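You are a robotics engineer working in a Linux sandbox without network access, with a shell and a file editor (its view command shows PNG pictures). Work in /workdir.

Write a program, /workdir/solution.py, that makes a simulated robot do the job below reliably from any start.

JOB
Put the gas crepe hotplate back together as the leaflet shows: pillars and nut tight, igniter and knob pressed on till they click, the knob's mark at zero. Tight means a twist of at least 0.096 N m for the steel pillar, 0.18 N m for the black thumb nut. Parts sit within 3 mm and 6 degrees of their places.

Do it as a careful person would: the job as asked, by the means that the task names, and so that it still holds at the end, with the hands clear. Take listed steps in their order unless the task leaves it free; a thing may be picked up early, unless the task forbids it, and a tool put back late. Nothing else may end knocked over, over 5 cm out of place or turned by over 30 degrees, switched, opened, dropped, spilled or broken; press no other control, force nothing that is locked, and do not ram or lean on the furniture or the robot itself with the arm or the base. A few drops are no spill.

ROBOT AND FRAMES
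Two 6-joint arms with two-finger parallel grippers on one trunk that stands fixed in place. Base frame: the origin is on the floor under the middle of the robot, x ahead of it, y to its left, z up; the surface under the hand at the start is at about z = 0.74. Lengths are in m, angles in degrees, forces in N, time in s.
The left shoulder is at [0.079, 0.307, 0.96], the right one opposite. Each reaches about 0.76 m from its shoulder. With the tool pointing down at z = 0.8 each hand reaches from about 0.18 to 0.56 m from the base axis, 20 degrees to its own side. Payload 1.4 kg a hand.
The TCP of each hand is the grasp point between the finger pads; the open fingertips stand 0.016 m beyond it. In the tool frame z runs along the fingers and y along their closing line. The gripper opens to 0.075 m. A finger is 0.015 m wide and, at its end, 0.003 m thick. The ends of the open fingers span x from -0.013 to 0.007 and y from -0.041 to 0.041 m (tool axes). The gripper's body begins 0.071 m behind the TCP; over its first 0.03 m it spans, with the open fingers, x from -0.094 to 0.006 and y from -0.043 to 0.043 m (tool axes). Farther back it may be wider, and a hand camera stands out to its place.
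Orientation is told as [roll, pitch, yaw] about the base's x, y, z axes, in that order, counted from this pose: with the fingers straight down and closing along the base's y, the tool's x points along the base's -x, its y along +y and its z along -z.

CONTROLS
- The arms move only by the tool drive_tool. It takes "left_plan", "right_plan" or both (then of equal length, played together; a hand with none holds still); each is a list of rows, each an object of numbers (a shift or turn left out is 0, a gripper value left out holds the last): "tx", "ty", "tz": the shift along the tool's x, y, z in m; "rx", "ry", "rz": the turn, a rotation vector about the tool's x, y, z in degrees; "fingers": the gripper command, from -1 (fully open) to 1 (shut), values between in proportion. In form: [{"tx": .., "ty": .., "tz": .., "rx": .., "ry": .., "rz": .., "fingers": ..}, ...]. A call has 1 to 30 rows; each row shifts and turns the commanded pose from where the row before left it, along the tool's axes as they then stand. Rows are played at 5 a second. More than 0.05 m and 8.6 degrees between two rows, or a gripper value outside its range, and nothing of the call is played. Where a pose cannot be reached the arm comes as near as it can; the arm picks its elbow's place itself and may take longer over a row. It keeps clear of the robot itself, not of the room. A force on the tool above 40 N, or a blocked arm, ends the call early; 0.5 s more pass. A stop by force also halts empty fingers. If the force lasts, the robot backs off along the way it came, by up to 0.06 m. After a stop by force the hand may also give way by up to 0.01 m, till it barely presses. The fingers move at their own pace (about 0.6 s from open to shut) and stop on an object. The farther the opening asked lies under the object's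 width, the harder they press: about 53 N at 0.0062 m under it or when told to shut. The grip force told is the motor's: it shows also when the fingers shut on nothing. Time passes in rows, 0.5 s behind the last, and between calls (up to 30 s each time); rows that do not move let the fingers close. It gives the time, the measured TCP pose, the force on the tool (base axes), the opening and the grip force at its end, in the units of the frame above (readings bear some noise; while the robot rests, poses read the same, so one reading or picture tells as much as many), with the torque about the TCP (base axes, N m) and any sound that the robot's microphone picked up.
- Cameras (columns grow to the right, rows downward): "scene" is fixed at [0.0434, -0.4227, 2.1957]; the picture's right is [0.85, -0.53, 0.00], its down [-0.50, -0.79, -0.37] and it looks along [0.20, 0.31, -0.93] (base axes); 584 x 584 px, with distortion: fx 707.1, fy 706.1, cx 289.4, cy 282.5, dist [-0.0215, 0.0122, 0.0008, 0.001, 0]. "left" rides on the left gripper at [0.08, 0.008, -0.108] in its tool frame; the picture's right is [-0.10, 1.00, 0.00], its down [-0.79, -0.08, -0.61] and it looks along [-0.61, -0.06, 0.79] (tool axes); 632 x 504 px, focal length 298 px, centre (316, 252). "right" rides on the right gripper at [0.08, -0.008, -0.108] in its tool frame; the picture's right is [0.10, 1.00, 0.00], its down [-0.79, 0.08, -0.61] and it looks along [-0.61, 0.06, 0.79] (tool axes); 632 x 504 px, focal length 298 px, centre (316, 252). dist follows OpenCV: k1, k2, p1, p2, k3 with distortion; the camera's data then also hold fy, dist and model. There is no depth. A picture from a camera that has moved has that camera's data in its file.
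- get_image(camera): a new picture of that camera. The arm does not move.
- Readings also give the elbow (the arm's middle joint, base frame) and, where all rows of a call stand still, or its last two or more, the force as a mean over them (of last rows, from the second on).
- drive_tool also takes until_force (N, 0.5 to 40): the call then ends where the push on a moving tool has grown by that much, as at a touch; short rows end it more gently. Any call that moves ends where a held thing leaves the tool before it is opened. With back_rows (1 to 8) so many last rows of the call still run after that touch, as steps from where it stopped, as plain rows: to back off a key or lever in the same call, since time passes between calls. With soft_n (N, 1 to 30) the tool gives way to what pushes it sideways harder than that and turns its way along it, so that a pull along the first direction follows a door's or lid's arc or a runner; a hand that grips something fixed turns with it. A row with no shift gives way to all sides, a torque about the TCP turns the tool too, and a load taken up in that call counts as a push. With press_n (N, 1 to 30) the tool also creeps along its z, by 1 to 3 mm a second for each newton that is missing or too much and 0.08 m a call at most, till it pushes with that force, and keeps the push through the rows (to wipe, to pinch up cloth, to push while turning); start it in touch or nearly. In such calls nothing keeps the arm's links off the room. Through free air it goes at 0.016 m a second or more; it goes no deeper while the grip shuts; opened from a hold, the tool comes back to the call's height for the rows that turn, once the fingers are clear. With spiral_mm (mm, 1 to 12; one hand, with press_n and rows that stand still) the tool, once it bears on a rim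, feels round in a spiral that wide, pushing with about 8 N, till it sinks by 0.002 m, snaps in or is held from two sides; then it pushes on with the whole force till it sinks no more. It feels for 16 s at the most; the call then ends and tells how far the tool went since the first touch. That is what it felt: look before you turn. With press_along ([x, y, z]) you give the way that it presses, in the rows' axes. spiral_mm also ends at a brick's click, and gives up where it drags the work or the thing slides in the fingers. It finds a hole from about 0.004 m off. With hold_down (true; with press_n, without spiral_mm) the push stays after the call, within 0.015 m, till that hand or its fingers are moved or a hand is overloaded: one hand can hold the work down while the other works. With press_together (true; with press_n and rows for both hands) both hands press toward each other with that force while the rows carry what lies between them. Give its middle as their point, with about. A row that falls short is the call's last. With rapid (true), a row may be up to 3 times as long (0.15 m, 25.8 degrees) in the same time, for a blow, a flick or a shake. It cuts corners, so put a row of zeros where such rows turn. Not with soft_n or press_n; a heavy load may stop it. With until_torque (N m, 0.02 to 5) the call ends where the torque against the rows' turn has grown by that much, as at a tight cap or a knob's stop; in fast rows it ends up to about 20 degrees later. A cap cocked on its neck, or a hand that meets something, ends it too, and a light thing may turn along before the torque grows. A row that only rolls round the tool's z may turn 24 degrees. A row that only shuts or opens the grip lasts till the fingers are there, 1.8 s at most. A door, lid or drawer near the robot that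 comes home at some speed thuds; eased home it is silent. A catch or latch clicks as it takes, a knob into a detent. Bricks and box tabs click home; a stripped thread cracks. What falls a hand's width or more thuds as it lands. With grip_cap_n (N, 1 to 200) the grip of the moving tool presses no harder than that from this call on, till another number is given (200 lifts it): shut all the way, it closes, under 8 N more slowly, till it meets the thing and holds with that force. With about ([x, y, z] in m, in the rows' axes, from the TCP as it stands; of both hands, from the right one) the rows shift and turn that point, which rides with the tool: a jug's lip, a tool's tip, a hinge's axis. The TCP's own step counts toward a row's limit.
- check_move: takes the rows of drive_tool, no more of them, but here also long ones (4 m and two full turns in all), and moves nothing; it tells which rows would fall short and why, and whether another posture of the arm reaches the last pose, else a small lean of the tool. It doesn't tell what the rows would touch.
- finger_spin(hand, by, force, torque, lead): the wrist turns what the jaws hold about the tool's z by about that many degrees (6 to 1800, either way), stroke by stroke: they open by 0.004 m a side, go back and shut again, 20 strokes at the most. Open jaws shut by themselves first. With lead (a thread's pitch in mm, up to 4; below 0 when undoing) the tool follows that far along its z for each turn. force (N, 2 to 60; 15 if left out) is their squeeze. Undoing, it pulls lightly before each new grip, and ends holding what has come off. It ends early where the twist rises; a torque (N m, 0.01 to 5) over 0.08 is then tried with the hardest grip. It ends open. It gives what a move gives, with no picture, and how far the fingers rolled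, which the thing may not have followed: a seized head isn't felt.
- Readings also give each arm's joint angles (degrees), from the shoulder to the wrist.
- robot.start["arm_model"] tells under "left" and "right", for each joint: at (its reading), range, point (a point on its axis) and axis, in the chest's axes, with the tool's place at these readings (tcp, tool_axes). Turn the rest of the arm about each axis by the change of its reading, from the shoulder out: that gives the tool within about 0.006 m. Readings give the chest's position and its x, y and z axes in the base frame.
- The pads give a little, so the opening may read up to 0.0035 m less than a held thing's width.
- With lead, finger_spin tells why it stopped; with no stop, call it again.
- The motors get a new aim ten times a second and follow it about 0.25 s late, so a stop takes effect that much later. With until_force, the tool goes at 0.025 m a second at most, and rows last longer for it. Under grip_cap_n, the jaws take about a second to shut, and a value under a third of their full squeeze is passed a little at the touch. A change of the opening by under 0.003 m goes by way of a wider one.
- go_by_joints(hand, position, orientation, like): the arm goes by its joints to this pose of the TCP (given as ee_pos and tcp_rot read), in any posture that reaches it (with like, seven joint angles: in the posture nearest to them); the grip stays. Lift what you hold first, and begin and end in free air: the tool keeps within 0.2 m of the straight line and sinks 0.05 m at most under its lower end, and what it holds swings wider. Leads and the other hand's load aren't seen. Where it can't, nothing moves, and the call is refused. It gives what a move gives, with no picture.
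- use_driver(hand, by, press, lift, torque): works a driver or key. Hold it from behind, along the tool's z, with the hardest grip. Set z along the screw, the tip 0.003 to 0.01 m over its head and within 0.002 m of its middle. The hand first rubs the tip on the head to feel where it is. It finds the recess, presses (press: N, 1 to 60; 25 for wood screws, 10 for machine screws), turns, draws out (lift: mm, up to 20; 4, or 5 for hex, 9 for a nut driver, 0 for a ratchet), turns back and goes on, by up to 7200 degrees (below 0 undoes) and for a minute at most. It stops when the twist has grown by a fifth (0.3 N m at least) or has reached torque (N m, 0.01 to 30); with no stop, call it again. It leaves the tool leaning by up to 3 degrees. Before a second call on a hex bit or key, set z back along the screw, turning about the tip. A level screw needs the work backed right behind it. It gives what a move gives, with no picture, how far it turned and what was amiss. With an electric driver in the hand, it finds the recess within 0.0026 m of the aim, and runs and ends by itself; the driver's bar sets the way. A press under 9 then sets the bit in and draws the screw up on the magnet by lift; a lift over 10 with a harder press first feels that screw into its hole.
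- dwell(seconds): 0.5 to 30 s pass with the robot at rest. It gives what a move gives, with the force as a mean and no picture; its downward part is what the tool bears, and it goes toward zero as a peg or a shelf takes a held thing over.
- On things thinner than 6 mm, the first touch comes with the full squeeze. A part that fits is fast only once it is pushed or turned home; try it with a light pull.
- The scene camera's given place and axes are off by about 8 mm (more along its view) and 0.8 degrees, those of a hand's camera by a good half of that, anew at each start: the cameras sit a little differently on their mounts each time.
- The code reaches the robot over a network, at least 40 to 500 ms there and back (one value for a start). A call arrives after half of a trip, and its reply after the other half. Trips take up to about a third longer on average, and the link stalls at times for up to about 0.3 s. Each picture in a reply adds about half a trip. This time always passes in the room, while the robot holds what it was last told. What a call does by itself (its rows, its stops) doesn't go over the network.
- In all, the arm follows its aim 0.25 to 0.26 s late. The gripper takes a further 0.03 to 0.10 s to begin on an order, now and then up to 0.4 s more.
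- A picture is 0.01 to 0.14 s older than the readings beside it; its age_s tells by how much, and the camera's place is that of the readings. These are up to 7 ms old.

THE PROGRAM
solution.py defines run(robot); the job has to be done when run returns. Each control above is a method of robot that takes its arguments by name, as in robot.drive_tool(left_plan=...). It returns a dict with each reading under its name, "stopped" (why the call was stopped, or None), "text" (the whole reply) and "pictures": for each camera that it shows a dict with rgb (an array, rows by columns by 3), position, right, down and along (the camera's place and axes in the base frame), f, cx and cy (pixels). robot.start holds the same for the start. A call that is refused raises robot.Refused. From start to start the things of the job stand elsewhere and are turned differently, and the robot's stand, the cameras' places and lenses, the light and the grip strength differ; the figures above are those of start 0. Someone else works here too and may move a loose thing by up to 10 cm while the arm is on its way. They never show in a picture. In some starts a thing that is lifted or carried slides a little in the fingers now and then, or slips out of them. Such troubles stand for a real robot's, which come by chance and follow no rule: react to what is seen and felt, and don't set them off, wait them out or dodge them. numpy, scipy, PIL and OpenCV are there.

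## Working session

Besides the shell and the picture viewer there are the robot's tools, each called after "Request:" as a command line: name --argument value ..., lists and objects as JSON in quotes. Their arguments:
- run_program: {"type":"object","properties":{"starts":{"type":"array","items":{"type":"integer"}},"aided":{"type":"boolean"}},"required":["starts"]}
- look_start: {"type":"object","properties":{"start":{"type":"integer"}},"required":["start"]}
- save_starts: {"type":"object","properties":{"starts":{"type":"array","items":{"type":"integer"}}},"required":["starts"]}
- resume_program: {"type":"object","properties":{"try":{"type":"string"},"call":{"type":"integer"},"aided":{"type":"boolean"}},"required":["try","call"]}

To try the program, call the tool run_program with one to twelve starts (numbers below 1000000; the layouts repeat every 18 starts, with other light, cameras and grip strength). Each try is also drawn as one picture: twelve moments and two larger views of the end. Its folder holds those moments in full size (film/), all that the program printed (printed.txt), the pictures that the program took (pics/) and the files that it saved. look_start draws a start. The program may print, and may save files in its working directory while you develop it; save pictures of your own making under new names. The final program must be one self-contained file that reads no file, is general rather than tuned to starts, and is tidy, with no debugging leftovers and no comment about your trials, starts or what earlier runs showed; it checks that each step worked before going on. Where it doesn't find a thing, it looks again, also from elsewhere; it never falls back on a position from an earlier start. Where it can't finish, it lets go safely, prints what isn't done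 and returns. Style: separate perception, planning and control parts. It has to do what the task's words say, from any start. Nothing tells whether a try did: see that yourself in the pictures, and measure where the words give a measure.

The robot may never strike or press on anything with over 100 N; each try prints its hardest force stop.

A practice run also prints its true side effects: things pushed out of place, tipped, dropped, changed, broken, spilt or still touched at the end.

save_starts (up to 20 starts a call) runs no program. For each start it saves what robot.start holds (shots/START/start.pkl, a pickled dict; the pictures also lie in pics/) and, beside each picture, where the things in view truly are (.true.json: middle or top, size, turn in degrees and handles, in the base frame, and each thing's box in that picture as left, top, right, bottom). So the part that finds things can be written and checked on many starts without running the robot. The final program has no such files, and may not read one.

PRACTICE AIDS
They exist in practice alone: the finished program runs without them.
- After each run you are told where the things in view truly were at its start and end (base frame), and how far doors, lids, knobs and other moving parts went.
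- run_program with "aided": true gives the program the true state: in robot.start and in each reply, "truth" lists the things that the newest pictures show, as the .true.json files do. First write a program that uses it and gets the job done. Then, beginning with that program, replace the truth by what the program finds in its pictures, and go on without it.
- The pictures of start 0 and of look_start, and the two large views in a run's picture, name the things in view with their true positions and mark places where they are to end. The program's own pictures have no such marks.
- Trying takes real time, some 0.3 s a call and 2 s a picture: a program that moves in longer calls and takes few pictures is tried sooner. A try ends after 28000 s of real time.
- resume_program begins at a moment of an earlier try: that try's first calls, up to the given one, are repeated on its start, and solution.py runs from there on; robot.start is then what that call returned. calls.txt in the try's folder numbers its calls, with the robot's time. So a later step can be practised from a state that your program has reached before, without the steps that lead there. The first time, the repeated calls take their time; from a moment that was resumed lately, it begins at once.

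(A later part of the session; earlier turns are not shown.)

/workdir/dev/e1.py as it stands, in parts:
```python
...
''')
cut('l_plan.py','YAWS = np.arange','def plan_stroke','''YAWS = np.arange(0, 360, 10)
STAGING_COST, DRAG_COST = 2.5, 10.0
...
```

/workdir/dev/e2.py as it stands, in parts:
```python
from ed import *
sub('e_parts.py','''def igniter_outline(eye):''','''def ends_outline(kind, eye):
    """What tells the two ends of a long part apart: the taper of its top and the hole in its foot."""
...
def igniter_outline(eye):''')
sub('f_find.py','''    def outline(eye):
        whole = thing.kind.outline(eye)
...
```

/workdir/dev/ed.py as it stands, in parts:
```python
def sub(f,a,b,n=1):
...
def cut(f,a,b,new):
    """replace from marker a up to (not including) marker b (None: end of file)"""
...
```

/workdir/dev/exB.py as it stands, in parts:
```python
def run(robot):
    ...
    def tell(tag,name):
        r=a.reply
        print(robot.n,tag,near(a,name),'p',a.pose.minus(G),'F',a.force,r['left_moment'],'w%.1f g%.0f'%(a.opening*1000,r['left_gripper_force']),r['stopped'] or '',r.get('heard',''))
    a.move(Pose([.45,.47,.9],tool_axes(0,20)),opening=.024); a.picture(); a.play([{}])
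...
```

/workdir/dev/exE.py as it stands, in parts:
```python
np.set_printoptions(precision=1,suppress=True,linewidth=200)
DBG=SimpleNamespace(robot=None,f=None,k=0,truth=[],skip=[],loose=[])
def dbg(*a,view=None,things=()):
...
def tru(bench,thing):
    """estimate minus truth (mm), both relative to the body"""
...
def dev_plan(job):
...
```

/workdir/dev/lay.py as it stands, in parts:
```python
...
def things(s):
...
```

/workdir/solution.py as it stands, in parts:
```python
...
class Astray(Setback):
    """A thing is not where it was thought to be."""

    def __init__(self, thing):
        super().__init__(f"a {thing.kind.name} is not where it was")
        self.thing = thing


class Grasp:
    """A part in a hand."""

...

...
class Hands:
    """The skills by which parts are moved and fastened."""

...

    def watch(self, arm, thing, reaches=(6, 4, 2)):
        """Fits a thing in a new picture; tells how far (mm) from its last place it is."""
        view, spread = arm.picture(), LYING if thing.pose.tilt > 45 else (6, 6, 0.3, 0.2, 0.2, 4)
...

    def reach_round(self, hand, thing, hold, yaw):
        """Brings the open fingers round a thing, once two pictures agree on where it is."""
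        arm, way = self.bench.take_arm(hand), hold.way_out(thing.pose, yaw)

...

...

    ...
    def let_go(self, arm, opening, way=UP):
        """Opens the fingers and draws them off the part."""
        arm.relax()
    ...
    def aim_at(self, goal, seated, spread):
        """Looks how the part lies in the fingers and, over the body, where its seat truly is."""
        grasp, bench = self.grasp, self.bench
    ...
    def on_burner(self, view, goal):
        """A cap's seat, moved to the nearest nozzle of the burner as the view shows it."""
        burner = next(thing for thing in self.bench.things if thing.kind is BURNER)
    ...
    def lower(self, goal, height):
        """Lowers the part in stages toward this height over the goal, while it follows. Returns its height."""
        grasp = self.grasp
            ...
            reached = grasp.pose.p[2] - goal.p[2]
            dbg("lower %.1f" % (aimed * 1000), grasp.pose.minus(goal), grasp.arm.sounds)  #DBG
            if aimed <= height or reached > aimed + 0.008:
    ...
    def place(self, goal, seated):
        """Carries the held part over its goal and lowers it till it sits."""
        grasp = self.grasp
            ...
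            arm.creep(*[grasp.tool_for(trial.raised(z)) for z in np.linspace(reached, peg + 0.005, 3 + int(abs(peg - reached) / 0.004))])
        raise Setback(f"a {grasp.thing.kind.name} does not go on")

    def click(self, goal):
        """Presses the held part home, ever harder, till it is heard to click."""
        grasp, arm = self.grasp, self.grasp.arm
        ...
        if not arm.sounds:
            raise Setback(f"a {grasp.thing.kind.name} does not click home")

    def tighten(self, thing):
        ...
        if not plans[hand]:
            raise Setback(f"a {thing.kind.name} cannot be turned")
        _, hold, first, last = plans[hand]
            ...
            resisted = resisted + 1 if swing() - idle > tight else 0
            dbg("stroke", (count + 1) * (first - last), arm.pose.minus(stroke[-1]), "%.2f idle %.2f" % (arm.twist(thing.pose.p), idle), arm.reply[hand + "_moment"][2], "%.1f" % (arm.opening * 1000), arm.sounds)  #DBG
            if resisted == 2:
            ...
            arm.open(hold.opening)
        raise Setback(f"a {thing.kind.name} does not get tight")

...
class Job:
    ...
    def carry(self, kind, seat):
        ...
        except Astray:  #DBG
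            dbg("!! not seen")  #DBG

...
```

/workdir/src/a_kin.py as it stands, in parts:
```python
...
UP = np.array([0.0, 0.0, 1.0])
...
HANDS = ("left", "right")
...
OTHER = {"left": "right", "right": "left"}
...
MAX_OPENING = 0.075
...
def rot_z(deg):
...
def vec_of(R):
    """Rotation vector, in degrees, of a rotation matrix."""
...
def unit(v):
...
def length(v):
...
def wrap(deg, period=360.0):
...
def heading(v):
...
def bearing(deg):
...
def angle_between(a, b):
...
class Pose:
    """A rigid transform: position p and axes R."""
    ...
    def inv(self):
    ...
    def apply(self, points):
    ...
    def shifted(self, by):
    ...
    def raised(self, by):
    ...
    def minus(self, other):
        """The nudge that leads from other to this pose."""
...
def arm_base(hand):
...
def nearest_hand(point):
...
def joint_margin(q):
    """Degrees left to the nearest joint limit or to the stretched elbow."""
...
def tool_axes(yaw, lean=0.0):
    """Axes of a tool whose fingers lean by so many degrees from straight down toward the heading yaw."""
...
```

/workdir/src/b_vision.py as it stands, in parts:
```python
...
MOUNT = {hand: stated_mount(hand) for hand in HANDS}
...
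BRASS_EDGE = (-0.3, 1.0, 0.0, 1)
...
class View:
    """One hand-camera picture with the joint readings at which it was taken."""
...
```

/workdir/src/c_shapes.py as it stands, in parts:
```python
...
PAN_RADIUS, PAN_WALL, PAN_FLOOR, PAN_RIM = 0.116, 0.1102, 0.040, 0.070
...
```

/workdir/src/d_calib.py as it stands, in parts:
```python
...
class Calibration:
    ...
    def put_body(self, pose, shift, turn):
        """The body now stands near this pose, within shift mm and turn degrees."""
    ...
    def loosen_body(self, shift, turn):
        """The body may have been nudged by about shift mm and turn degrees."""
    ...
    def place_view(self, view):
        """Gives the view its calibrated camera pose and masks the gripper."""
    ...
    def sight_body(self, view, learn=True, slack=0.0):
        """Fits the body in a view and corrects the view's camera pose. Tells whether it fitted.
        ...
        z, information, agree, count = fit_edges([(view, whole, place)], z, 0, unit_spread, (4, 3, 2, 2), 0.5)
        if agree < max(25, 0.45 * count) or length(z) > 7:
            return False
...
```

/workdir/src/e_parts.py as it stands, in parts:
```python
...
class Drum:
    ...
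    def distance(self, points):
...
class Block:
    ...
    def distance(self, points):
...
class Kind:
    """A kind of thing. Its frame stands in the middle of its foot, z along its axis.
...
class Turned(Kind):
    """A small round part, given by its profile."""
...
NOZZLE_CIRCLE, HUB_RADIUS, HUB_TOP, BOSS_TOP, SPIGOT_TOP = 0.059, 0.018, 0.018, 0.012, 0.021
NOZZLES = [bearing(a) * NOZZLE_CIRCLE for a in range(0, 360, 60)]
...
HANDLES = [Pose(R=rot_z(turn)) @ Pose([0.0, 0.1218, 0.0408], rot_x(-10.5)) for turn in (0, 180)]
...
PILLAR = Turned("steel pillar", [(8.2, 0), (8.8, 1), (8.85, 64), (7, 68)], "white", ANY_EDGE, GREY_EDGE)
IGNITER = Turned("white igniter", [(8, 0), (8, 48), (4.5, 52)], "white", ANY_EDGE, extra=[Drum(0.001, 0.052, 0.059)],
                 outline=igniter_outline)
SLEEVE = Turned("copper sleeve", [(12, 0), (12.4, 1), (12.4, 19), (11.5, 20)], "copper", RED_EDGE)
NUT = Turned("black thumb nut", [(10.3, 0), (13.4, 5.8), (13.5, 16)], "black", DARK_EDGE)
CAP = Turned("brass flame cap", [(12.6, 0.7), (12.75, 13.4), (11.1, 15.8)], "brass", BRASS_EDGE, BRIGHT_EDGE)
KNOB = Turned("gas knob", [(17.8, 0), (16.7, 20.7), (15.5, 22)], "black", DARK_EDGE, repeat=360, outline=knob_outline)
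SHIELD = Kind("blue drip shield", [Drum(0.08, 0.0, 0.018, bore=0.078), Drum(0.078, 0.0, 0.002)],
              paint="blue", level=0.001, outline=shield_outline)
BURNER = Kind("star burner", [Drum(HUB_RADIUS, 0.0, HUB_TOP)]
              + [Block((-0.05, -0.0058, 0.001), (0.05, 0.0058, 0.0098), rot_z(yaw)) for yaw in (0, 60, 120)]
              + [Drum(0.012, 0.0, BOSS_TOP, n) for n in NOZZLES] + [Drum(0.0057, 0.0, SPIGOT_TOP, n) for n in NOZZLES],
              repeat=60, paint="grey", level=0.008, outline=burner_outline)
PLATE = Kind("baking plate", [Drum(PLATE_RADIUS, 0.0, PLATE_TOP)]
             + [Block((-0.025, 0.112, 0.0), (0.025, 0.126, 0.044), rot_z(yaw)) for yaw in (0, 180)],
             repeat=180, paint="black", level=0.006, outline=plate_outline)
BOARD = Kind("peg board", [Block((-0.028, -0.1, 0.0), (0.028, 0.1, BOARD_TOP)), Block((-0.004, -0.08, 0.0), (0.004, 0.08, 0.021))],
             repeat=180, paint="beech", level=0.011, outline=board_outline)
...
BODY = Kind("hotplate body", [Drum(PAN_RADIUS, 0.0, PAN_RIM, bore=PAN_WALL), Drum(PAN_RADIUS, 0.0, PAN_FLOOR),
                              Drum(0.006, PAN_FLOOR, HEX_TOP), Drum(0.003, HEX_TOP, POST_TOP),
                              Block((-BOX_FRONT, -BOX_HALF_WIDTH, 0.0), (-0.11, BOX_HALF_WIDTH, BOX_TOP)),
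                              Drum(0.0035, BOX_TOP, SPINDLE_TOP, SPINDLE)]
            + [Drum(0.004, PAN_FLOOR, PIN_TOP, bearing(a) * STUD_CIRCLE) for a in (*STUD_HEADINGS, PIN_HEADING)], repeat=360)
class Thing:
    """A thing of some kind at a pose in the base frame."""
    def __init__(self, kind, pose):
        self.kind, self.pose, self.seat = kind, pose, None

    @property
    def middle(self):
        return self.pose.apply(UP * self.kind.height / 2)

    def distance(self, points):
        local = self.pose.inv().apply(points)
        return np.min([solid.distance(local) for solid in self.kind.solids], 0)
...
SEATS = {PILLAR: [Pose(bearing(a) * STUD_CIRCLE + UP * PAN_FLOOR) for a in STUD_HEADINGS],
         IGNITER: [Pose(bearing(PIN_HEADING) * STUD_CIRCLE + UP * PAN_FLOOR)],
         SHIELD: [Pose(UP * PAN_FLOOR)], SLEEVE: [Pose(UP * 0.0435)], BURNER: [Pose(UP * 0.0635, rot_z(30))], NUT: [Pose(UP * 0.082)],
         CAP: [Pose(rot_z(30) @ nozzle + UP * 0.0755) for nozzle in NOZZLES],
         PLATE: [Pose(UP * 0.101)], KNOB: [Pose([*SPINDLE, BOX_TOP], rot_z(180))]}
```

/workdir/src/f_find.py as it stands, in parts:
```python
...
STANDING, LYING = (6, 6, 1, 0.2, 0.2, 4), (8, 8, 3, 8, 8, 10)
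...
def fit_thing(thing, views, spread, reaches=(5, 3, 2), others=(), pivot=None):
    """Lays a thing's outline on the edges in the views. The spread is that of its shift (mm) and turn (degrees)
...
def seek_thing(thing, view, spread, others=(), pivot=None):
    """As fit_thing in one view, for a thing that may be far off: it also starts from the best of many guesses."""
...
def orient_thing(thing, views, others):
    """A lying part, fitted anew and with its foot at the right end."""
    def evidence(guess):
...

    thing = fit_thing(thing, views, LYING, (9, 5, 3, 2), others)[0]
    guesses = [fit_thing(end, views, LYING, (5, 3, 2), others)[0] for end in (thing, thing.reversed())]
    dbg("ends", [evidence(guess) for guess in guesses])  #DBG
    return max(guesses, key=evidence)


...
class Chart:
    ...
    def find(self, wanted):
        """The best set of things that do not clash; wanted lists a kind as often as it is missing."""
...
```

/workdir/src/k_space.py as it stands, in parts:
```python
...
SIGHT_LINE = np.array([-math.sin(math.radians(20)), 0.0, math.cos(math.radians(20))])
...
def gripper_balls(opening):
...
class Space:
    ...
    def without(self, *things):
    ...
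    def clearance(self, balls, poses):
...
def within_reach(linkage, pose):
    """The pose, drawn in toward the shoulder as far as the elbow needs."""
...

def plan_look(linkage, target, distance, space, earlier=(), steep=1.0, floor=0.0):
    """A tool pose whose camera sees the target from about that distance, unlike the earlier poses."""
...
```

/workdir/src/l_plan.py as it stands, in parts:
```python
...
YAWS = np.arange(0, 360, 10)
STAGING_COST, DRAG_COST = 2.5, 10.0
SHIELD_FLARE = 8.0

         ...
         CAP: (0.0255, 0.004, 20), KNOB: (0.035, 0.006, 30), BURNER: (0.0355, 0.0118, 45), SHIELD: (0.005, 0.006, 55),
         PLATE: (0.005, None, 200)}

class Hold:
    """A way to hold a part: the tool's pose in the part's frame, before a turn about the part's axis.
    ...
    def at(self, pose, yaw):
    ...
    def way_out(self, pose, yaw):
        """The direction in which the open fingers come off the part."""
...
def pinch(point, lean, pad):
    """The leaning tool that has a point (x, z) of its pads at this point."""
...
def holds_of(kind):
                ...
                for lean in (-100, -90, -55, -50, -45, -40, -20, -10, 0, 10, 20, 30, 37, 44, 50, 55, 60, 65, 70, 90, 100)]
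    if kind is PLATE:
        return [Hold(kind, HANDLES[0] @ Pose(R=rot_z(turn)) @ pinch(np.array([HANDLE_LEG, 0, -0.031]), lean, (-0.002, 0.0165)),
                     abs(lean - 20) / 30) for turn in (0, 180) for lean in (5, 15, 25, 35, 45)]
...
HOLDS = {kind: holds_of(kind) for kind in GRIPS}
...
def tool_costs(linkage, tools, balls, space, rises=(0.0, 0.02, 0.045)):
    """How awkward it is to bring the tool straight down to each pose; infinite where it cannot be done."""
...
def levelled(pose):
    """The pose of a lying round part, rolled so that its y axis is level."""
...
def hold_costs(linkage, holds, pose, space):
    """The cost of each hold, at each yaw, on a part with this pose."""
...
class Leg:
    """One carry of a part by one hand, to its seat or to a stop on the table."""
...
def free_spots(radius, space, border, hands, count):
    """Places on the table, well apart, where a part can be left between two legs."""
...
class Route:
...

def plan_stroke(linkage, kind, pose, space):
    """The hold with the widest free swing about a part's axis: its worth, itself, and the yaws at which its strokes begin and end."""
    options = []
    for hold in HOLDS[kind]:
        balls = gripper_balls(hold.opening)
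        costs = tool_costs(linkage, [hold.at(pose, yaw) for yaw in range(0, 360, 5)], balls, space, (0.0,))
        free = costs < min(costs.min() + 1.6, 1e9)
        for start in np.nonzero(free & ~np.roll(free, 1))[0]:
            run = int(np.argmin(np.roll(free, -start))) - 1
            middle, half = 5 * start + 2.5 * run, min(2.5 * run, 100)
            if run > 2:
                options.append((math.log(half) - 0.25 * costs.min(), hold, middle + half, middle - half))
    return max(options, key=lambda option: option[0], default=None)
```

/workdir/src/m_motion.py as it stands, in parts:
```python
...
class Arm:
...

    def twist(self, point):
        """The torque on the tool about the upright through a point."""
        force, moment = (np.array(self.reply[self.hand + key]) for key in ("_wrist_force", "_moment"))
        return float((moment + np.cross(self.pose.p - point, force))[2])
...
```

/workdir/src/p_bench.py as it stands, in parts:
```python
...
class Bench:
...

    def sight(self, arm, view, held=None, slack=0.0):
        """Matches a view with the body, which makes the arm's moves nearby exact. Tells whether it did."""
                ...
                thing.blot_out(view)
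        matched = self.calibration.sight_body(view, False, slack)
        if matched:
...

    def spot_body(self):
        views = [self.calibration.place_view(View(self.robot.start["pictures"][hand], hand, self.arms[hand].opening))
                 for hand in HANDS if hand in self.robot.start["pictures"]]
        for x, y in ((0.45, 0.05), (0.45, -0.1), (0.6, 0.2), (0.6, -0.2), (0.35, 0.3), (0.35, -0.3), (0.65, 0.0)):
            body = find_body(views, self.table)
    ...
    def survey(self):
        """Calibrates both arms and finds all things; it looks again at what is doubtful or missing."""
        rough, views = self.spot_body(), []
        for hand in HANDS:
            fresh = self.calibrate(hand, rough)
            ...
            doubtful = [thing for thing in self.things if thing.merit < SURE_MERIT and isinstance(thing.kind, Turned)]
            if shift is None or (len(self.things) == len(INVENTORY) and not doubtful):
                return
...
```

```bash
cd /workdir/dev; cat > e3.py <<'E'
from ed import *
# ---------------- parts
sub('e_parts.py','''SHIELD = Kind("blue''','''POST = Turned("centre post", [(6, 0), (6, 40)], "brass", BRASS_EDGE)
SHIELD = Kind("blue''')
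sub('e_parts.py','''        self.kind, self.pose, self.seat = kind, pose, None
''','''        self.kind, self.pose = kind, pose
        self.seat, self.fast, self.screwed = None, False, 0.0
''')
sub('e_parts.py','CAP: [Pose(rot_z(30) @ nozzle + UP * 0.0755) for nozzle in NOZZLES]','CAP: [Pose(bearing(a) * NOZZLE_CIRCLE + UP * 0.0755) for a in (30, -30, 90, -90, 150, -150)]')
sub('f_find.py','''    dbg("ends", [evidence(guess) for guess in guesses])  #DBG
    return max(guesses, key=evidence)
''','''    dbg("ends", [evidence(guess) for guess in guesses], [toppled(guess) for guess in guesses], guesses[0].middle * 1000, guesses[0].pose.R[:, 2])  #DBG
    return max(guesses, key=lambda guess: evidence(guess) + 12 * toppled(guess))
''')
sub('f_find.py','''    thing = fit_thing(thing, views, LYING, (9, 5, 3, 2), others)[0]
''','''    def toppled(guess):
        return any(other.kind is BOARD and other.distance(guess.pose.p) < 0.008 for other in others)

    thing = fit_thing(thing, views, LYING, (9, 5, 3, 2), others)[0]
''')
sub('f_find.py','"""A lying part, fitted anew and with its foot at the right end."""','"""A lying part, fitted anew and with its foot at the right end. One that fell beside the peg board has its foot there."""')
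# ---------------- look planner
cut('k_space.py','def plan_look(',None,'''def plan_look(linkage, target, distance, space, earlier=(), steep=1.0, floor=0.0, side=None):
    """A tool pose whose camera sees the target from about that distance, unlike the earlier poses, and if it can from a side."""
    hand, balls, options = linkage.hand, gripper_balls(MAX_OPENING), []
    toward, others = heading(target - arm_base(hand)), [linkage.joints(pose) for pose in earlier]
    leans, turns = (range(-20, 45, 10), range(-75, 76, 15)) if side is None else (range(-60, 45, 10), range(-105, 106, 15))
    for scale, lean, turn in itertools.product((1, 1.25, 1.55, 1.9, 2.4, 3.0), leans, turns):
        R = tool_axes(toward + turn, lean)
        pose = Pose(target - R @ (SIGHT_LINE * distance * scale + MOUNT[hand].p), R)
        q = linkage.joints(pose)
        if joint_margin(q) > 5 and pose.p[2] > space.table + floor and length(pose.p[:2]) > 0.24:
            likeness = max((1 - min(length((q - other) * [1, 1, 1, 1, 1, 0.6]) / 55, 1) for other in others), default=0)
            slant = ((lean + 10) / 50) ** 2 if side is None else (angle_between(-R @ SIGHT_LINE, side) / 30) ** 2
            options.append((2 * math.log(scale) + steep * slant + 0.2 * (turn / 75) ** 2 + 3 * likeness, pose))
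    for _, pose in sorted(options, key=lambda option: option[0]):
        if space.clearance(balls, [pose]) > 0.025:
            return pose
    return None
''')
# ---------------- planner
sub('l_plan.py','''         PLATE: (0.005, None, 200)}''','''         PLATE: (0.005, None, 200), POST: (0.012, 0.022, 200)}''')
sub('l_plan.py','''    if kind is PLATE:
        return [Hold(kind, HANDLES''','''    if kind is POST:
        return [Hold(kind, pinch(UP * height, lean, (-0.003, 0.008))) for lean in (30, 37, 44, 50, 55)]
    if kind is PLATE:
        return [Hold(kind, HANDLES''')
sub('l_plan.py','STAGING_COST, DRAG_COST = 2.5, 10.0','STAGING_COST, DRAG_COST = 2.5, 10.0\nSTROKE_REACH, BODY_SHIFT = 0.705, 0.041')
cut('l_plan.py','def plan_stroke(',None,'''def plan_stroke(linkage, kind, pose, space):
    """The hold with the widest free swing about a part's axis: its worth, itself, and the yaws at which its strokes begin and end."""
    options = []
    for hold in HOLDS[kind]:
        balls = gripper_balls(hold.opening)
        costs = tool_costs(linkage, [hold.at(pose, yaw) for yaw in range(0, 360, 5)], balls, space, (0.0,))
        free = costs < min(costs.min() + 1.6, 1e9)
        for start in np.nonzero(free & ~np.roll(free, 1))[0]:
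            run = int(np.argmin(np.roll(free, -start))) - 1
            middle, half = 5 * start + 2.5 * run, min(2.5 * run, 100)
            if run > 2:
                options.append((math.log(half) - 0.25 * costs.min(), hold, middle + half, middle - half))
    return max(options, key=lambda option: option[0], default=None)


def reach_to(point):
    return min(length((point - arm_base(hand))[:2]) for hand in HANDS)


def plan_body_shift(linkages, body, space):
    """The leg that slides the body, by its post, so that its farthest stud can be worked on; None if there is no need or way."""
    stud = max(((body @ seat).p for seat in SEATS[PILLAR]), key=reach_to)
    if reach_to(stud) < STROKE_REACH:
        return None
    rim = body.apply(np.concatenate([solid.corners for solid in BODY.solids[1:5]]) * [1, 1, 0] + UP * 0.01)
    others = [thing for thing in space.things if thing.kind is not BODY]
    shifts = [bearing(a) * BODY_SHIFT * share for a in range(130, 231, 5) for share in (1.0, 0.85, 0.7)]
    post = Thing(POST, body.raised(PAN_FLOOR))
    post.seat = Pose(UP * PAN_FLOOR)
    for shift in sorted(shifts, key=lambda shift: reach_to(stud + shift)):
        if all(other.distance(rim + shift * share).min() > 0.005 for other in others for share in (0.5, 0.75, 1.0)):
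            hand = nearest_hand(stud + shift)
            costs = hold_costs(linkages[hand], HOLDS[POST], post.pose, space) + np.abs(wrap(YAWS + body.yaw - heading(-shift))) / 20
            row, column = np.unravel_index(np.argmin(costs), costs.shape)
            if np.isfinite(costs[row, column]):
                return Leg(hand, post, HOLDS[POST][row], YAWS[column], post.pose.shifted(shift), costs[row, column])
    return None


class Hunt:
    """Where a hidden peg may be, after the places at which a part did not go on."""

    OFFSETS = np.array([(x, y, 0.0) for x in np.arange(-6, 6.1, 0.4) for y in np.arange(-6, 6.1, 0.4)]) / 1000

    def __init__(self):
        self.belief = (1 + (np.linalg.norm(self.OFFSETS, axis=1) / 0.0025) ** 2) ** -2.5

    def nearness(self, offset):
        return np.exp(-(np.linalg.norm(self.OFFSETS - offset, axis=1) / 0.0011) ** 3)

    def next_after(self, miss):
        self.belief *= 1 - 0.85 * self.nearness(miss)
        return max(self.OFFSETS, key=lambda offset: self.belief @ self.nearness(offset))
''')
# ---------------- calibration
sub('d_calib.py','if agree < max(25, 0.45 * count) or','if agree < max(25 if self.bare else 13, 0.45 * count) or')
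# ---------------- motion
sub('m_motion.py','''    def twist(self, point):''','''    def turn(self, *poses, torque):
        """Turns what the fingers hold through these poses, or till it resists."""
        try:
            self.move(*poses, until_torque=torque)
        except Setback:
            dbg("turn stop", self.reply["stopped"][:90])  #DBG
            if self.opening < 0.003:
                raise

    def twist(self, point):''')
# ---------------- bench
sub('p_bench.py','''    @property
    def space(self):''','''    @property
    def linkages(self):
        return {hand: self.calibration.linkage(hand) for hand in HANDS}

    @property
    def space(self):''')
cut('p_bench.py','''            if shift is None or (len(self.things)''',None,'''            dbg("chart", len(self.things), [thing.kind.name for thing in doubtful].__repr__())  #DBG
            if shift is None or (len(self.things) == len(INVENTORY) and not doubtful):
                break
            for thing in sorted(doubtful, key=lambda thing: thing.middle[1]):
                views += self.close_views(thing.middle, 2)
            if len(self.things) < len(INVENTORY):
                views += [view for hand in HANDS for view in self.sweep(hand, shift)]
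        for thing in self.things:
            self.examine(thing)

    def close_views(self, point, count, distance=0.22):
        hand, poses = nearest_hand(point), []
        return [view for view in (self.look_at(hand, point, distance, poses, floor=0.1) for _ in range(count)) if view]

    def examine(self, thing):
        """Looks at a lying part from both ends and from both sides, to learn just how it lies."""
        if thing.pose.tilt > 45:
            along = unit(thing.pose.R[:, 2] * [1, 1, 0])
            sides = [UP + along, UP * 2 + np.cross(UP, along), UP - along, UP * 2 - np.cross(UP, along)]
            views = [self.look_at(nearest_hand(thing.middle), thing.middle, 0.2, floor=0.04, side=side) for side in sides]
            if any(views):
                thing.pose = orient_thing(thing, [view for view in views if view], self.neighbours(thing)).pose
                for view in filter(None, views): dbg("examine", tru(self, thing), thing.pose.tilt, view=view, things=[thing])  #DBG

    def locate_body(self, hand, shift, turn):
        """Measures the body's place anew after it may have moved by about shift mm and turn degrees."""
        calibration, poses, fitted = self.calibration, [], 0
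        calibration.loosen_body(shift, turn)
        for _ in range(6):
            view = self.look_at(hand, calibration.body.apply([-0.05, 0.0, 0.05]), 0.24, poses, steep=0.3, floor=0.15)
            fitted += bool(view) and self.sight(self.arms[hand], view, learn=True)
            if fitted == 3:
                break
        for thing in self.things:
            if thing.seat is not None:
                thing.pose = calibration.body @ thing.seat
        dbg("body", fitted, calibration.body.p * 1000, calibration.body.yaw)  #DBG
        if not fitted:
            calibration.put_body(self.spot_body([]), 15, 6)
            raise Setback("the hotplate's body is not where it was")

    def search(self, kind, spot=None):
        """Looks for a missing thing round the spot where it was last, in ever wider rounds, and then all over the table."""
        views = []
        for reach, shift in [(0.13, None), (0.22, None)] * (spot is not None) + [(None, 0.0), (None, 0.04)]:
            if reach:
                views += self.close_views(np.r_[spot[:2], self.table], 3, 0.16 + reach)
                chart = self.chart(views, spot, [reach + kind.radius] * 2, self.things)
            else:
                views += [view for hand in HANDS for view in self.sweep(hand, shift)]
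                chart = self.chart(views, self.calibration.body.p, (0.36, 0.66), self.things)
            for found in chart.find([kind]):
                dbg("search", kind.name, reach, found.pose.p * 1000, found.pose.tilt, found.merit, tru(self, found))  #DBG
                self.things.append(found)
                self.examine(found)
                return
        raise Setback(f"a {kind.name} is not to be found")
''')
sub('p_bench.py','def sight(self, arm, view, held=None, slack=0.0):','def sight(self, arm, view, held=None, slack=0.0, learn=False):')
sub('p_bench.py','sight_body(view, False, slack)','sight_body(view, learn, slack)')
cut('p_bench.py','    def spot_body(self):','        for x, y in','''    def spot_body(self, views):
''')
sub('p_bench.py','''        rough, views = self.spot_body(), []
''','''        first = [View(picture, hand, self.arms[hand].opening) for hand, picture in self.robot.start["pictures"].items() if hand in HANDS]
        rough, views = self.spot_body([self.calibration.place_view(view) for view in first]), []
''')
E
python3 e3.py
cat > /workdir/src/q_hand.py <<'E'
# ======================================================================================
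# Control: picking up, fitting, pressing and tightening
# ======================================================================================

HOVER = 0.05
WEIGHTS = {PLATE: 7.0, BURNER: 4.0}
SLACK = {PLATE: 2.5, BURNER: 1.5, SHIELD: 0.7}

# For each kind, over its seat: the top of its peg, and the height to which it sinks by itself.
FITS = {PILLAR: (0.010, 0.003), IGNITER: (0.012, 0.002), SHIELD: (0.054, 0.0), SLEEVE: (0.0505, 0.0), BURNER: (0.0305, 0.0),
        NUT: (0.012, 0.006), CAP: (0.009, 0.0), PLATE: (0.007, 0.0), KNOB: (0.012, 0.002)}

# For each threaded kind: the least turn (degrees) that it needs, and the twist (N m) that is taken for tight.
THREADS = {PILLAR: (1000, 0.125), NUT: (2000, 0.22)}
THREAD_GRIP = 42

# How a part may shift in the fingers: as they close, when it slides, and when it lies still.
CLOSING, SLIDING, RESTING = np.array([(2, 0.7, 0.3, 1, 1, 1), (1.5, 0.7, 3, 1.5, 4, 1.5), (0.5, 0.4, 0.4, 0.7, 1.2, 0.7)])


class Astray(Setback):
    """A thing is not where it was thought to be."""

    def __init__(self, thing):
        super().__init__(f"a {thing.kind.name} is not where it was")
        self.thing = thing


class Grasp:
    """A part in a hand."""

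    def __init__(self, arm, leg):
        self.arm, self.thing, self.hold, self.yaw = arm, leg.thing, leg.hold, leg.yaw
        seen, meant = arm.pose.inv() @ self.thing.pose, self.hold.at(Pose(), self.yaw)
        self.anchor = self.in_tool = seen.shifted([0.0, -(seen @ meant).p[1], 0.0])

    @property
    def pose(self):
        return self.arm.pose @ self.in_tool

    @property
    def firm(self):
        return -0.0042 < self.arm.opening - self.hold.width < 0.003

    def tool_for(self, pose):
        return pose @ self.in_tool.inv()

    def refit(self, view, spread=SLIDING, others=()):
        """Measures how the part lies in the fingers; a spread's axes are across, along the closing line, and up."""
        tool, kind = view.camera @ view.mount.inv(), self.thing.kind
        across = unit(np.cross(tool.R[:, 1], UP))
        pivot = Pose(tool.apply([-0.003, 0.0, 0.01]), np.c_[across, tool.R[:, 1], np.cross(across, tool.R[:, 1])])
        before, play = Thing(kind, tool @ self.anchor), [1, 1, 1, 2, 1, 3] if kind in SLACK else 1
        still = fit_thing(before, [view], RESTING * play, (5, 3, 2), others, pivot)
        moved = seek_thing(before, view, spread * play, others, pivot)
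        slid = spread is CLOSING or moved[1] > still[1] + 0.12
        after, share, count = moved if slid else still
        dbg("in hand", "%.2f|%.2f/%d" % (still[1], moved[1], count), (pivot.inv() @ after.pose).minus(pivot.inv() @ before.pose), "SLID" * (slid and spread is not CLOSING), view=view, things=[after])  #DBG
        if share > 0.35:
            self.in_tool = tool.inv() @ after.pose
            self.anchor = self.in_tool if slid else self.anchor
        self.thing.pose = tool @ self.in_tool


class Hands:
    """The skills by which parts are moved and fastened."""

    def __init__(self, bench):
        self.bench, self.grasp = bench, None

    def watch(self, arm, thing, reaches=(6, 4, 2)):
        """Fits a thing in a new picture; tells how far (mm) from its last place it is."""
        view, spread = arm.picture(), (6, 6, 0.7, 1.5, 1.5, 10) if thing.pose.tilt > 45 else (6, 6, 0.3, 0.2, 0.2, 4)
        if thing.seat is not None:
            matched = self.bench.sight(arm, view)
            dbg("sight", matched, (arm.drift @ thing.pose).minus(thing.pose))  #DBG
            if matched:
                return 0.0
            spread = (2, 2, 0.3, 0.2, 0.2, 2)
        fitted, share, count = fit_thing(thing, [view], spread, reaches, self.bench.neighbours(thing))
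        shift = fitted.pose.minus(thing.pose)
        dbg("watch", "%.2f/%d" % (share, count), shift, tru(self.bench, fitted), view=view, things=[fitted])  #DBG
        if share < 0.35 or count < 10:
            raise Astray(thing)
        thing.pose = levelled(fitted.pose)
        return length(shift[:3])

    def reach_round(self, hand, thing, hold, yaw):
        """Brings the open fingers round a thing, once two pictures agree on where it is."""
        arm, way = self.bench.take_arm(hand), hold.way_out(thing.pose, yaw)

        def above(height):
            return within_reach(arm.linkage, hold.at(thing.pose, yaw).shifted(way * height))

        opening = max(hold.opening, 0.03 * hold.drags)
        arm.settle(*self.bench.path(arm, above(HOVER + 0.01), opening), opening=opening, tries=1)
        self.watch(arm, thing, (14, 9, 5, 3, 2))
        for _ in range(3):
            arm.settle(above(HOVER - 0.01), tries=2, within=2.0)
            if self.watch(arm, thing) < 2.5:
                break
        else:
            raise Astray(thing)
        if hold.drags:
            arm.grip(10)
        arm.settle(*[above(height) for height in np.linspace(HOVER - 0.018, 0.0, 5)], tries=3, shake=0.8, within=1.2)
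        dbg("down", arm.pose.minus(above(0.0)))  #DBG
        return arm

    def take_hold(self, leg):
        arm = self.reach_round(leg.hand, leg.thing, leg.hold, leg.yaw)
        grasp = self.grasp = Grasp(arm, leg)
        arm.grip(leg.hold.force)
        dbg("grip", "%.1f" % (arm.opening * 1000), arm.reply[arm.hand + "_gripper_force"])  #DBG
        if not grasp.firm:
            raise Astray(leg.thing)
        return grasp, arm

    def pick(self, leg):
        thing, (grasp, arm) = leg.thing, self.take_hold(leg)
        grasp.refit(arm.picture(), CLOSING, self.bench.neighbours(thing))
        thing.seat, start = None, arm.pose
        if thing.kind in WEIGHTS:
            for share in (0.5, 1.0):
                arm.load = (UP * WEIGHTS[thing.kind] * share, grasp.in_tool.p)
                arm.move(start.raised(0.007 * share), shift=0.003, turn=0.7, rest=1)
        arm.move(*column(arm.linkage, start, start.p[2] + 0.03, 0.008), shift=0.01)
        dbg("lifted", arm.pose.minus(start.raised(0.03)), arm.reply[arm.hand + "_wrist_force"])  #DBG

    def let_go(self, arm, opening, way=UP):
        """Opens the fingers and draws them off the part."""
        arm.relax()
        arm.open(opening)
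        self.grasp, start = None, arm.pose
        arm.creep(*[within_reach(arm.linkage, start.shifted(way * height)) for height in np.linspace(0.006, HOVER + 0.005, 9)], rest=1)

    def release(self):
        grasp = self.grasp
        grasp.thing.pose = grasp.pose
        self.let_go(grasp.arm, grasp.hold.opening, grasp.hold.way_out(grasp.pose, grasp.yaw))

    def drag(self, leg):
        """Draws a far part nearer under the flat of the fingers."""
        thing, shift = leg.thing, leg.goal.p - leg.thing.pose.p
        arm = self.reach_round(leg.hand, thing, leg.hold, leg.yaw)
        start = leg.hold.at(thing.pose, leg.yaw).raised(-0.002)
        arm.load = (-UP * (3.0 + 1.5 * WEIGHTS.get(thing.kind, 0.0)), [-0.003, 0.0, 0.016])
        arm.creep(*[start] * 4)
        dbg("drag from", arm.pose.minus(start), arm.reply[arm.hand + "_wrist_force"])  #DBG
        dbg("pic", view=arm.picture(), things=[thing])  #DBG
        arm.creep(*[start.shifted(shift * share) for share in np.linspace(0, 1, 24)], shake=0.4)
        dbg("drag to", arm.pose.minus(start), shift * 1000, arm.reply[arm.hand + "_wrist_force"])  #DBG
        thing.pose = thing.pose.shifted((arm.pose.p - start.p) * [1, 1, 0])
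        dbg("pic", view=arm.picture(), things=[thing])  #DBG
        arm.load, end = None, start.shifted(shift)
        arm.creep(*[end.raised(height) for height in np.linspace(0.0, HOVER, 9)])

    def slide_body(self, leg):
        """Pulls the body by its post, ever harder, till it has come the way."""
        shift = leg.goal.p - leg.thing.pose.p
        grasp, arm = self.take_hold(leg)
        start, come = arm.pose, 0.0
        for force in np.arange(3.0, 24.0, 1.5):
            arm.load = (unit(shift) * force, [-0.003, 0.0, 0.008])
            arm.creep(*[start.shifted(shift * share) for share in np.linspace(come, min(come + 0.4, 1.0), 6)], shake=0.4)
            come = (arm.pose.p - start.p) @ shift / (shift @ shift)
            dbg("slide", force, "%.2f" % come, arm.pose.minus(start), arm.reply[arm.hand + "_wrist_force"])  #DBG
            if come > 0.93:
                break
        arm.relax()
        shift = (arm.pose.p - start.p) * [1, 1, 0]
        self.bench.calibration.put_body(self.bench.calibration.body.shifted(shift), 3, 3)
        self.let_go(arm, leg.hold.opening + 0.01)

    def aim_at(self, goal, seated):
        """Looks how the part lies in the fingers and, over the body, where its seat truly is."""
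        grasp, bench = self.grasp, self.bench
        if not grasp.firm:
            raise Astray(grasp.thing)
        view = grasp.arm.picture()
        grasp.refit(view)
        if seated:
            matched = bench.sight(grasp.arm, view, grasp.thing, SLACK.get(grasp.thing.kind, 0.0))
            dbg("sight", matched, "drift", (grasp.arm.drift @ goal).minus(goal), "part", grasp.pose.minus(goal), tru(bench, Thing(grasp.thing.kind, grasp.pose)))  #DBG
            if grasp.thing.kind is CAP:
                goal = self.on_burner(view, goal)
        return goal

    def on_burner(self, view, goal):
        """A cap's seat, moved to the nearest nozzle of the burner as the view shows it."""
        burner = next((thing for thing in self.bench.things if thing.kind is BURNER and thing.seat is not None), None)
        fitted, share, count = fit_thing(burner, [view], (1, 1, 0.2, 0.3, 0.3, 2), (5, 3, 2), self.bench.neighbours(burner))
        dbg("burner", "%.2f/%d" % (share, count), fitted.pose.minus(burner.pose), view=view, things=[fitted])  #DBG
        nozzle = min((fitted if share > 0.3 else burner).pose.apply(NOZZLES), key=lambda point: length(point - goal.p))
        return Pose([*nozzle[:2], goal.p[2]], goal.R)

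    def lower(self, goal, height):
        """Lowers the part in stages toward this height over the goal, while it follows. Returns its height."""
        grasp = self.grasp
        aimed = grasp.pose.p[2] - goal.p[2]
        while True:
            start, aimed = aimed, max(height, aimed - 0.01)
            steps = np.linspace(start, aimed, 2 + int(abs(start - aimed) / 0.002))[1:]
            grasp.arm.creep(*[grasp.tool_for(goal.raised(z)) for z in steps])
            reached = grasp.pose.p[2] - goal.p[2]
            dbg("lower %.1f" % (aimed * 1000), grasp.pose.minus(goal), grasp.arm.sounds)  #DBG
            if aimed <= height or reached > aimed + 0.008:
                return reached

    def feel_on(self, goal, peg, rest):
        """Lowers the part onto its peg; where it lands on top, it is dabbed about till it sinks. Tells whether it did."""
        grasp, hunt, aim, lag = self.grasp, Hunt(), np.zeros(3), np.zeros(3)
        level, enough = self.lower(goal, rest - 0.007), rest + min(0.004, (peg - rest) / 2 or 1)
        for _ in range(10):
            if level < enough:
                return True
            landed = (grasp.pose.p - goal.p) * [1, 1, 0]
            lag += 0.5 * (np.clip(landed - aim, -0.003, 0.003) - lag)
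            aim = hunt.next_after(landed) - lag
            trial = goal.shifted(aim)
            grasp.arm.creep(*[grasp.tool_for(trial.raised(level + z / 1000)) for z in (5, 5, 4, 4, 3, 1, -1, -3, -5, -8)], shake=0.7)
            reached = grasp.pose.p[2] - goal.p[2]
            dbg("dab", aim[:2] * 1000, grasp.pose.minus(goal), grasp.arm.sounds)  #DBG
            if reached < level - 0.0015:
                level = self.lower(trial, rest - 0.007)
        return level < enough

    def place(self, goal, seated):
        """Carries the held part over its goal and lowers it till it sits."""
        grasp = self.grasp
        arm, (peg, rest) = grasp.arm, FITS[grasp.thing.kind] if seated else (0.0, 0.0)
        arm.settle(*self.bench.path(arm, grasp.tool_for(goal.raised(peg + 0.026)), grasp=grasp), tries=1, shift=0.03)
        goal, arm.sounds = self.aim_at(goal, seated), ""
        for _ in range(3):
            arm.settle(within_reach(arm.linkage, grasp.tool_for(goal.raised(peg + 0.007))), tries=2, within=1.5)
            goal = self.aim_at(goal, seated)
            arm.settle(grasp.tool_for(goal.raised(peg + 0.004)), within=0.9, shake=0.9)
            dbg("over", grasp.pose.minus(goal))  #DBG
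            if self.feel_on(goal, peg, rest) if seated else self.lower(goal, -0.006) < 0.008:
                grasp.thing.pose = grasp.pose
                return goal
            heights = np.arange(grasp.pose.p[2] - goal.p[2], peg + 0.008, 0.003)
            arm.creep(*[grasp.tool_for(goal.raised(z)) for z in [*heights, peg + 0.008]])
        raise Setback(f"a {grasp.thing.kind.name} does not go on")

    def click(self, goal):
        """Presses the held part home, ever harder, till it is heard to click."""
        grasp, arm = self.grasp, self.grasp.arm
        for force in (2, 4, 6, 9, 12, 15, 19):
            if arm.sounds:
                break
            arm.load = (-UP * force, grasp.in_tool.p)
            arm.creep(*[grasp.tool_for(goal.raised(-0.002))] * 4)
            dbg("press", force, grasp.pose.minus(goal), arm.sounds)  #DBG
        if not arm.sounds:
            raise Setback(f"a {grasp.thing.kind.name} does not click home")

    def tighten(self, thing):
        """Screws a part down stroke by stroke; each stroke begins with a short test of the twist that it takes.

        The fingers slip before the thread is overloaded."""
        space, (needed, tight) = self.bench.space.without(thing), THREADS[thing.kind]
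        thing.pose = self.bench.calibration.body @ thing.seat.raised(0.0012)
        plans = {hand: plan_stroke(linkage, thing.kind, thing.pose, space) for hand, linkage in self.bench.linkages.items()}
        hand = max(HANDS, key=lambda hand: plans[hand][0] if plans[hand] else -math.inf)
        if not plans[hand]:
            raise Setback(f"a {thing.kind.name} cannot be turned")
        _, hold, first, last = plans[hand]
        dbg("strokes", hand, first, last, angle_between(hold.tool.R[:, 2], -UP))  #DBG
        arm = self.reach_round(hand, thing, hold, first)
        stroke = [hold.at(thing.pose, yaw) for yaw in np.linspace(first, last, 2 + int((first - last) / 7.6))]

        def test():
            arm.move(*stroke[1:3], rest=3)
            return arm.twist(thing.pose.p)

        def go_back():
            turn = int(np.argmin([length(vec_of(pose.R.T @ arm.pose.R)) for pose in stroke]))
            arm.move(*stroke[turn::-1])
            return turn * (first - last) / (len(stroke) - 1)

        idle, force, resisted, limit = test(), THREAD_GRIP, 0, thing.screwed + 1.7 * needed
        go_back()
        while thing.screwed < limit:
            arm.grip(force)
            if abs(arm.opening - hold.width) > 0.004:
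                raise Astray(thing)
            twist = test() - idle
            dbg("test", "%.0f" % thing.screwed, force, "%.2f idle %.2f" % (twist, idle), arm.pose.minus(stroke[2]), "%.1f" % (arm.opening * 1000), arm.sounds, tru(self.bench, thing)[-4:])  #DBG
            resisted = resisted + 1 if twist > tight else 0
            if resisted >= (2 if thing.screwed > needed else 5):
                self.let_go(arm, hold.opening)
                return arm
            if twist < 0.6 * tight and stroke[3:]:
                arm.turn(*stroke[3:], torque=0.7 * tight)
            elif twist < tight and thing.screwed > needed:
                force += 6
            arm.open(hold.opening)
            thing.screwed += go_back()
        raise Setback(f"a {thing.kind.name} does not get tight")

    def check(self, arm, thing):
        """Where a part that was put on its seat is, seen from the hand that left it or else from elsewhere."""
        bench, poses, best = self.bench, [], (thing, 0.0)
        spread = (2, 2, 2, 1.5, 1.5, 4) if thing.kind is PLATE else (0.7, 0.7, 1.2, 0.5, 0.5, 5)
        for attempt in range(3):
            if attempt or thing.kind is PLATE:
                target = bench.calibration.body.apply([-0.09, 0.0, 0.07]) if thing.kind is PLATE else thing.middle
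                view = bench.look_at(arm.hand, target, 0.22, poses, floor=0.15)
            else:
                view = arm.picture()
            matched = view and bench.sight(arm, view)
            if view:
                fitted, share, count = seek_thing(thing, view, np.array(spread), bench.neighbours(thing))
                dbg("check", matched, "%.2f/%d" % (share, count), fitted.pose.minus(thing.pose), tru(bench, fitted), view=view, things=[fitted])  #DBG
                best = max(best, (fitted, share * (count >= 10) * (1.0 if matched else 0.6)), key=lambda fit: fit[1])
            if best[1] > 0.45:
                break
        if best[1] < 0.2:
            dbg("!! not seen"); return thing.pose  #DBG
            thing.seat = None
            raise Astray(thing)
        return best[0].pose
E
cat > /workdir/src/r_job.py <<'E'
# ======================================================================================
# The job, step by step as the leaflet lists it
# ======================================================================================

ATTEMPTS = 6

# For parts that have play on their seats: how far off (mm, degrees of tilt, degrees of turn) they may be left.
LEEWAY = {BURNER: (9.0, 9.0, 3.5), PLATE: (2.6, 1.3, 3.5)}


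class Job:
    def __init__(self, robot):
        self.bench = Bench(robot)
        self.hands = Hands(self.bench)

    def choose_leg(self, kind, seat):
        """The next leg of the loose part that is easiest to bring to this seat."""
        bench, body = self.bench, self.bench.calibration.body
        for _ in range(2):
            loose = [thing for thing in bench.things if thing.kind is kind and thing.seat is None]
            for thing in sorted(loose, key=lambda thing: (thing.pose.tilt > 45, length(thing.middle - body.p))):
                leg = Route(bench.linkages, thing, body @ seat, bench.space, bench.border).first_leg()
                if leg:
                    return leg
            bench.things = [thing for thing in bench.things if thing not in loose]
            bench.search(kind, loose[0].middle if loose else None)
        raise Setback(f"no {kind.name} is within reach")

    def carry(self, kind, seat):
        """Takes a loose part to this seat, or to a stop on its way there."""
        hands, leg = self.hands, self.choose_leg(kind, seat)
        thing, arm = leg.thing, self.bench.arms[leg.hand]
        dbg("==", kind.name, leg.hand, leg.final, "drag" * leg.hold.drags, "cost %.1f" % leg.cost, "lean %.0f/%.0f" % tuple(angle_between(leg.hold.at(p, leg.yaw).R[:, 2], -UP) for p in (thing.pose, leg.goal)), thing.pose.p * 1000, "" if leg.final else leg.goal.p * 1000)  #DBG
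        if leg.hold.drags:
            hands.drag(leg)
            return
        hands.pick(leg)
        goal = hands.place(leg.goal, leg.final)
        if leg.final and kind in (IGNITER, KNOB):
            hands.click(goal)
        hands.release()
        thing.pose, thing.seat = (goal, seat) if leg.final else (goal, None)
        self.bench.calibration.bare &= not (leg.final and kind is SHIELD)
        if leg.final and kind not in THREADS:
            self.approve(arm, thing)

    def approve(self, arm, thing):
        """Takes a part as fast if it is seen to sit well; else it is to be set anew."""
        seen = self.hands.check(arm, thing)
        shift, tilt, turn = LEEWAY.get(thing.kind, (math.inf,) * 3)
        off = seen.minus(thing.pose)
        thing.fast = length(off[:3]) < shift and length(off[3:5]) < tilt and abs(off[5]) < turn
        if thing.kind in LEEWAY:
            thing.pose = seen if thing.kind is PLATE else Pose(thing.pose.p, rot_z(seen.yaw))
        if not thing.fast:
            thing.seat = None
            raise Setback(f"the {thing.kind.name} sits askew")

    def recover(self):
        """Gets the hand clear after a setback; what it holds is put down on the table."""
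        bench, hands = self.bench, self.hands
        arm, grasp = bench.arms[bench.busy], hands.grasp
        if grasp and grasp.firm and grasp.thing.seat is None:
            kind, space = grasp.thing.kind, bench.space.without(grasp.thing)
            spots = [Pose(spot, rot_z(yaw)) for spot in free_spots(kind.radius, space, bench.border, [arm.hand], 8) for yaw in YAWS]
            costs = tool_costs(arm.linkage, [grasp.tool_for(spot) for spot in spots], gripper_balls(grasp.hold.opening), space)
            goal = hands.place(spots[int(np.argmin(costs))], False)
            hands.release()
            grasp.thing.pose = goal
        else:
            hands.let_go(arm, max(arm.opening, grasp.hold.opening if grasp else 0.04))

    def mount(self, kind, seat):
        """Brings a part of this kind to its seat and fastens it."""
        bench, hands = self.bench, self.hands
        for _ in range(5):
            if not any(thing.seat is seat for thing in bench.things):
                self.carry(kind, seat)
        thing = next((thing for thing in bench.things if thing.seat is seat), None)
        if thing is None:
            raise Setback(f"a {kind.name} does not get to its seat")
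        if not thing.fast:
            arm = hands.tighten(thing)
            thing.pose = bench.calibration.body @ seat
            self.approve(arm, thing)

    def draw_body_near(self):
        """Slides the body a little nearer if a stud is too far off to screw a pillar on."""
        leg = plan_body_shift(self.bench.linkages, self.bench.calibration.body, self.bench.space)
        if leg and not self.body_slid:
            dbg("== body", leg.hand, leg.cost, (leg.goal.p - leg.thing.pose.p) * 1000)  #DBG
            self.hands.slide_body(leg)
            self.body_slid = True
            self.bench.locate_body(leg.hand, 3, 3)

    body_slid = False

    def insist(self, step, *details):
        """Does a step; after a setback it clears up, finds again what went astray, and tries anew."""
        bench, trouble = self.bench, None
        for _ in range(ATTEMPTS):
            try:
                if trouble:
                    self.recover()
                if isinstance(trouble, Astray) and trouble.thing.seat is None and trouble.thing in bench.things:
                    bench.things.remove(trouble.thing)
                    bench.search(trouble.thing.kind, trouble.thing.middle)
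                return step(*details)
            except Setback as setback:
                dbg("!!", setback)  #DBG
                if _ >= 3: break  #DBG
                trouble = setback
        dbg("!! GIVE UP"); self.recover(); DBG.failed.append(details and details[0].name); return  #DBG
        raise trouble

    def work(self):
        self.bench.survey()
        dev_plan(self)  #DBG
        self.insist(self.draw_body_near)
        for kind, seats in SEATS.items():
            if kind in DBG.skip: continue  #DBG
            for seat in seats:
                self.insist(self.mount, kind, seat)
        self.bench.take_arm(OTHER[self.bench.busy])
E
cd /workdir; sed -i 's/skip=\[\],loose=\[\])/skip=[],loose=[],failed=[])/; s/print(.done.,robot.t)/print("done",robot.t,DBG.failed)/' dev/exE.py; cat > dev/mode.py <<'E'
def MODE(B): pass
E
python3 dev/build.py rec.py exE.py mode.py; python3 -c "import solution"
```

```text
(no output)
```

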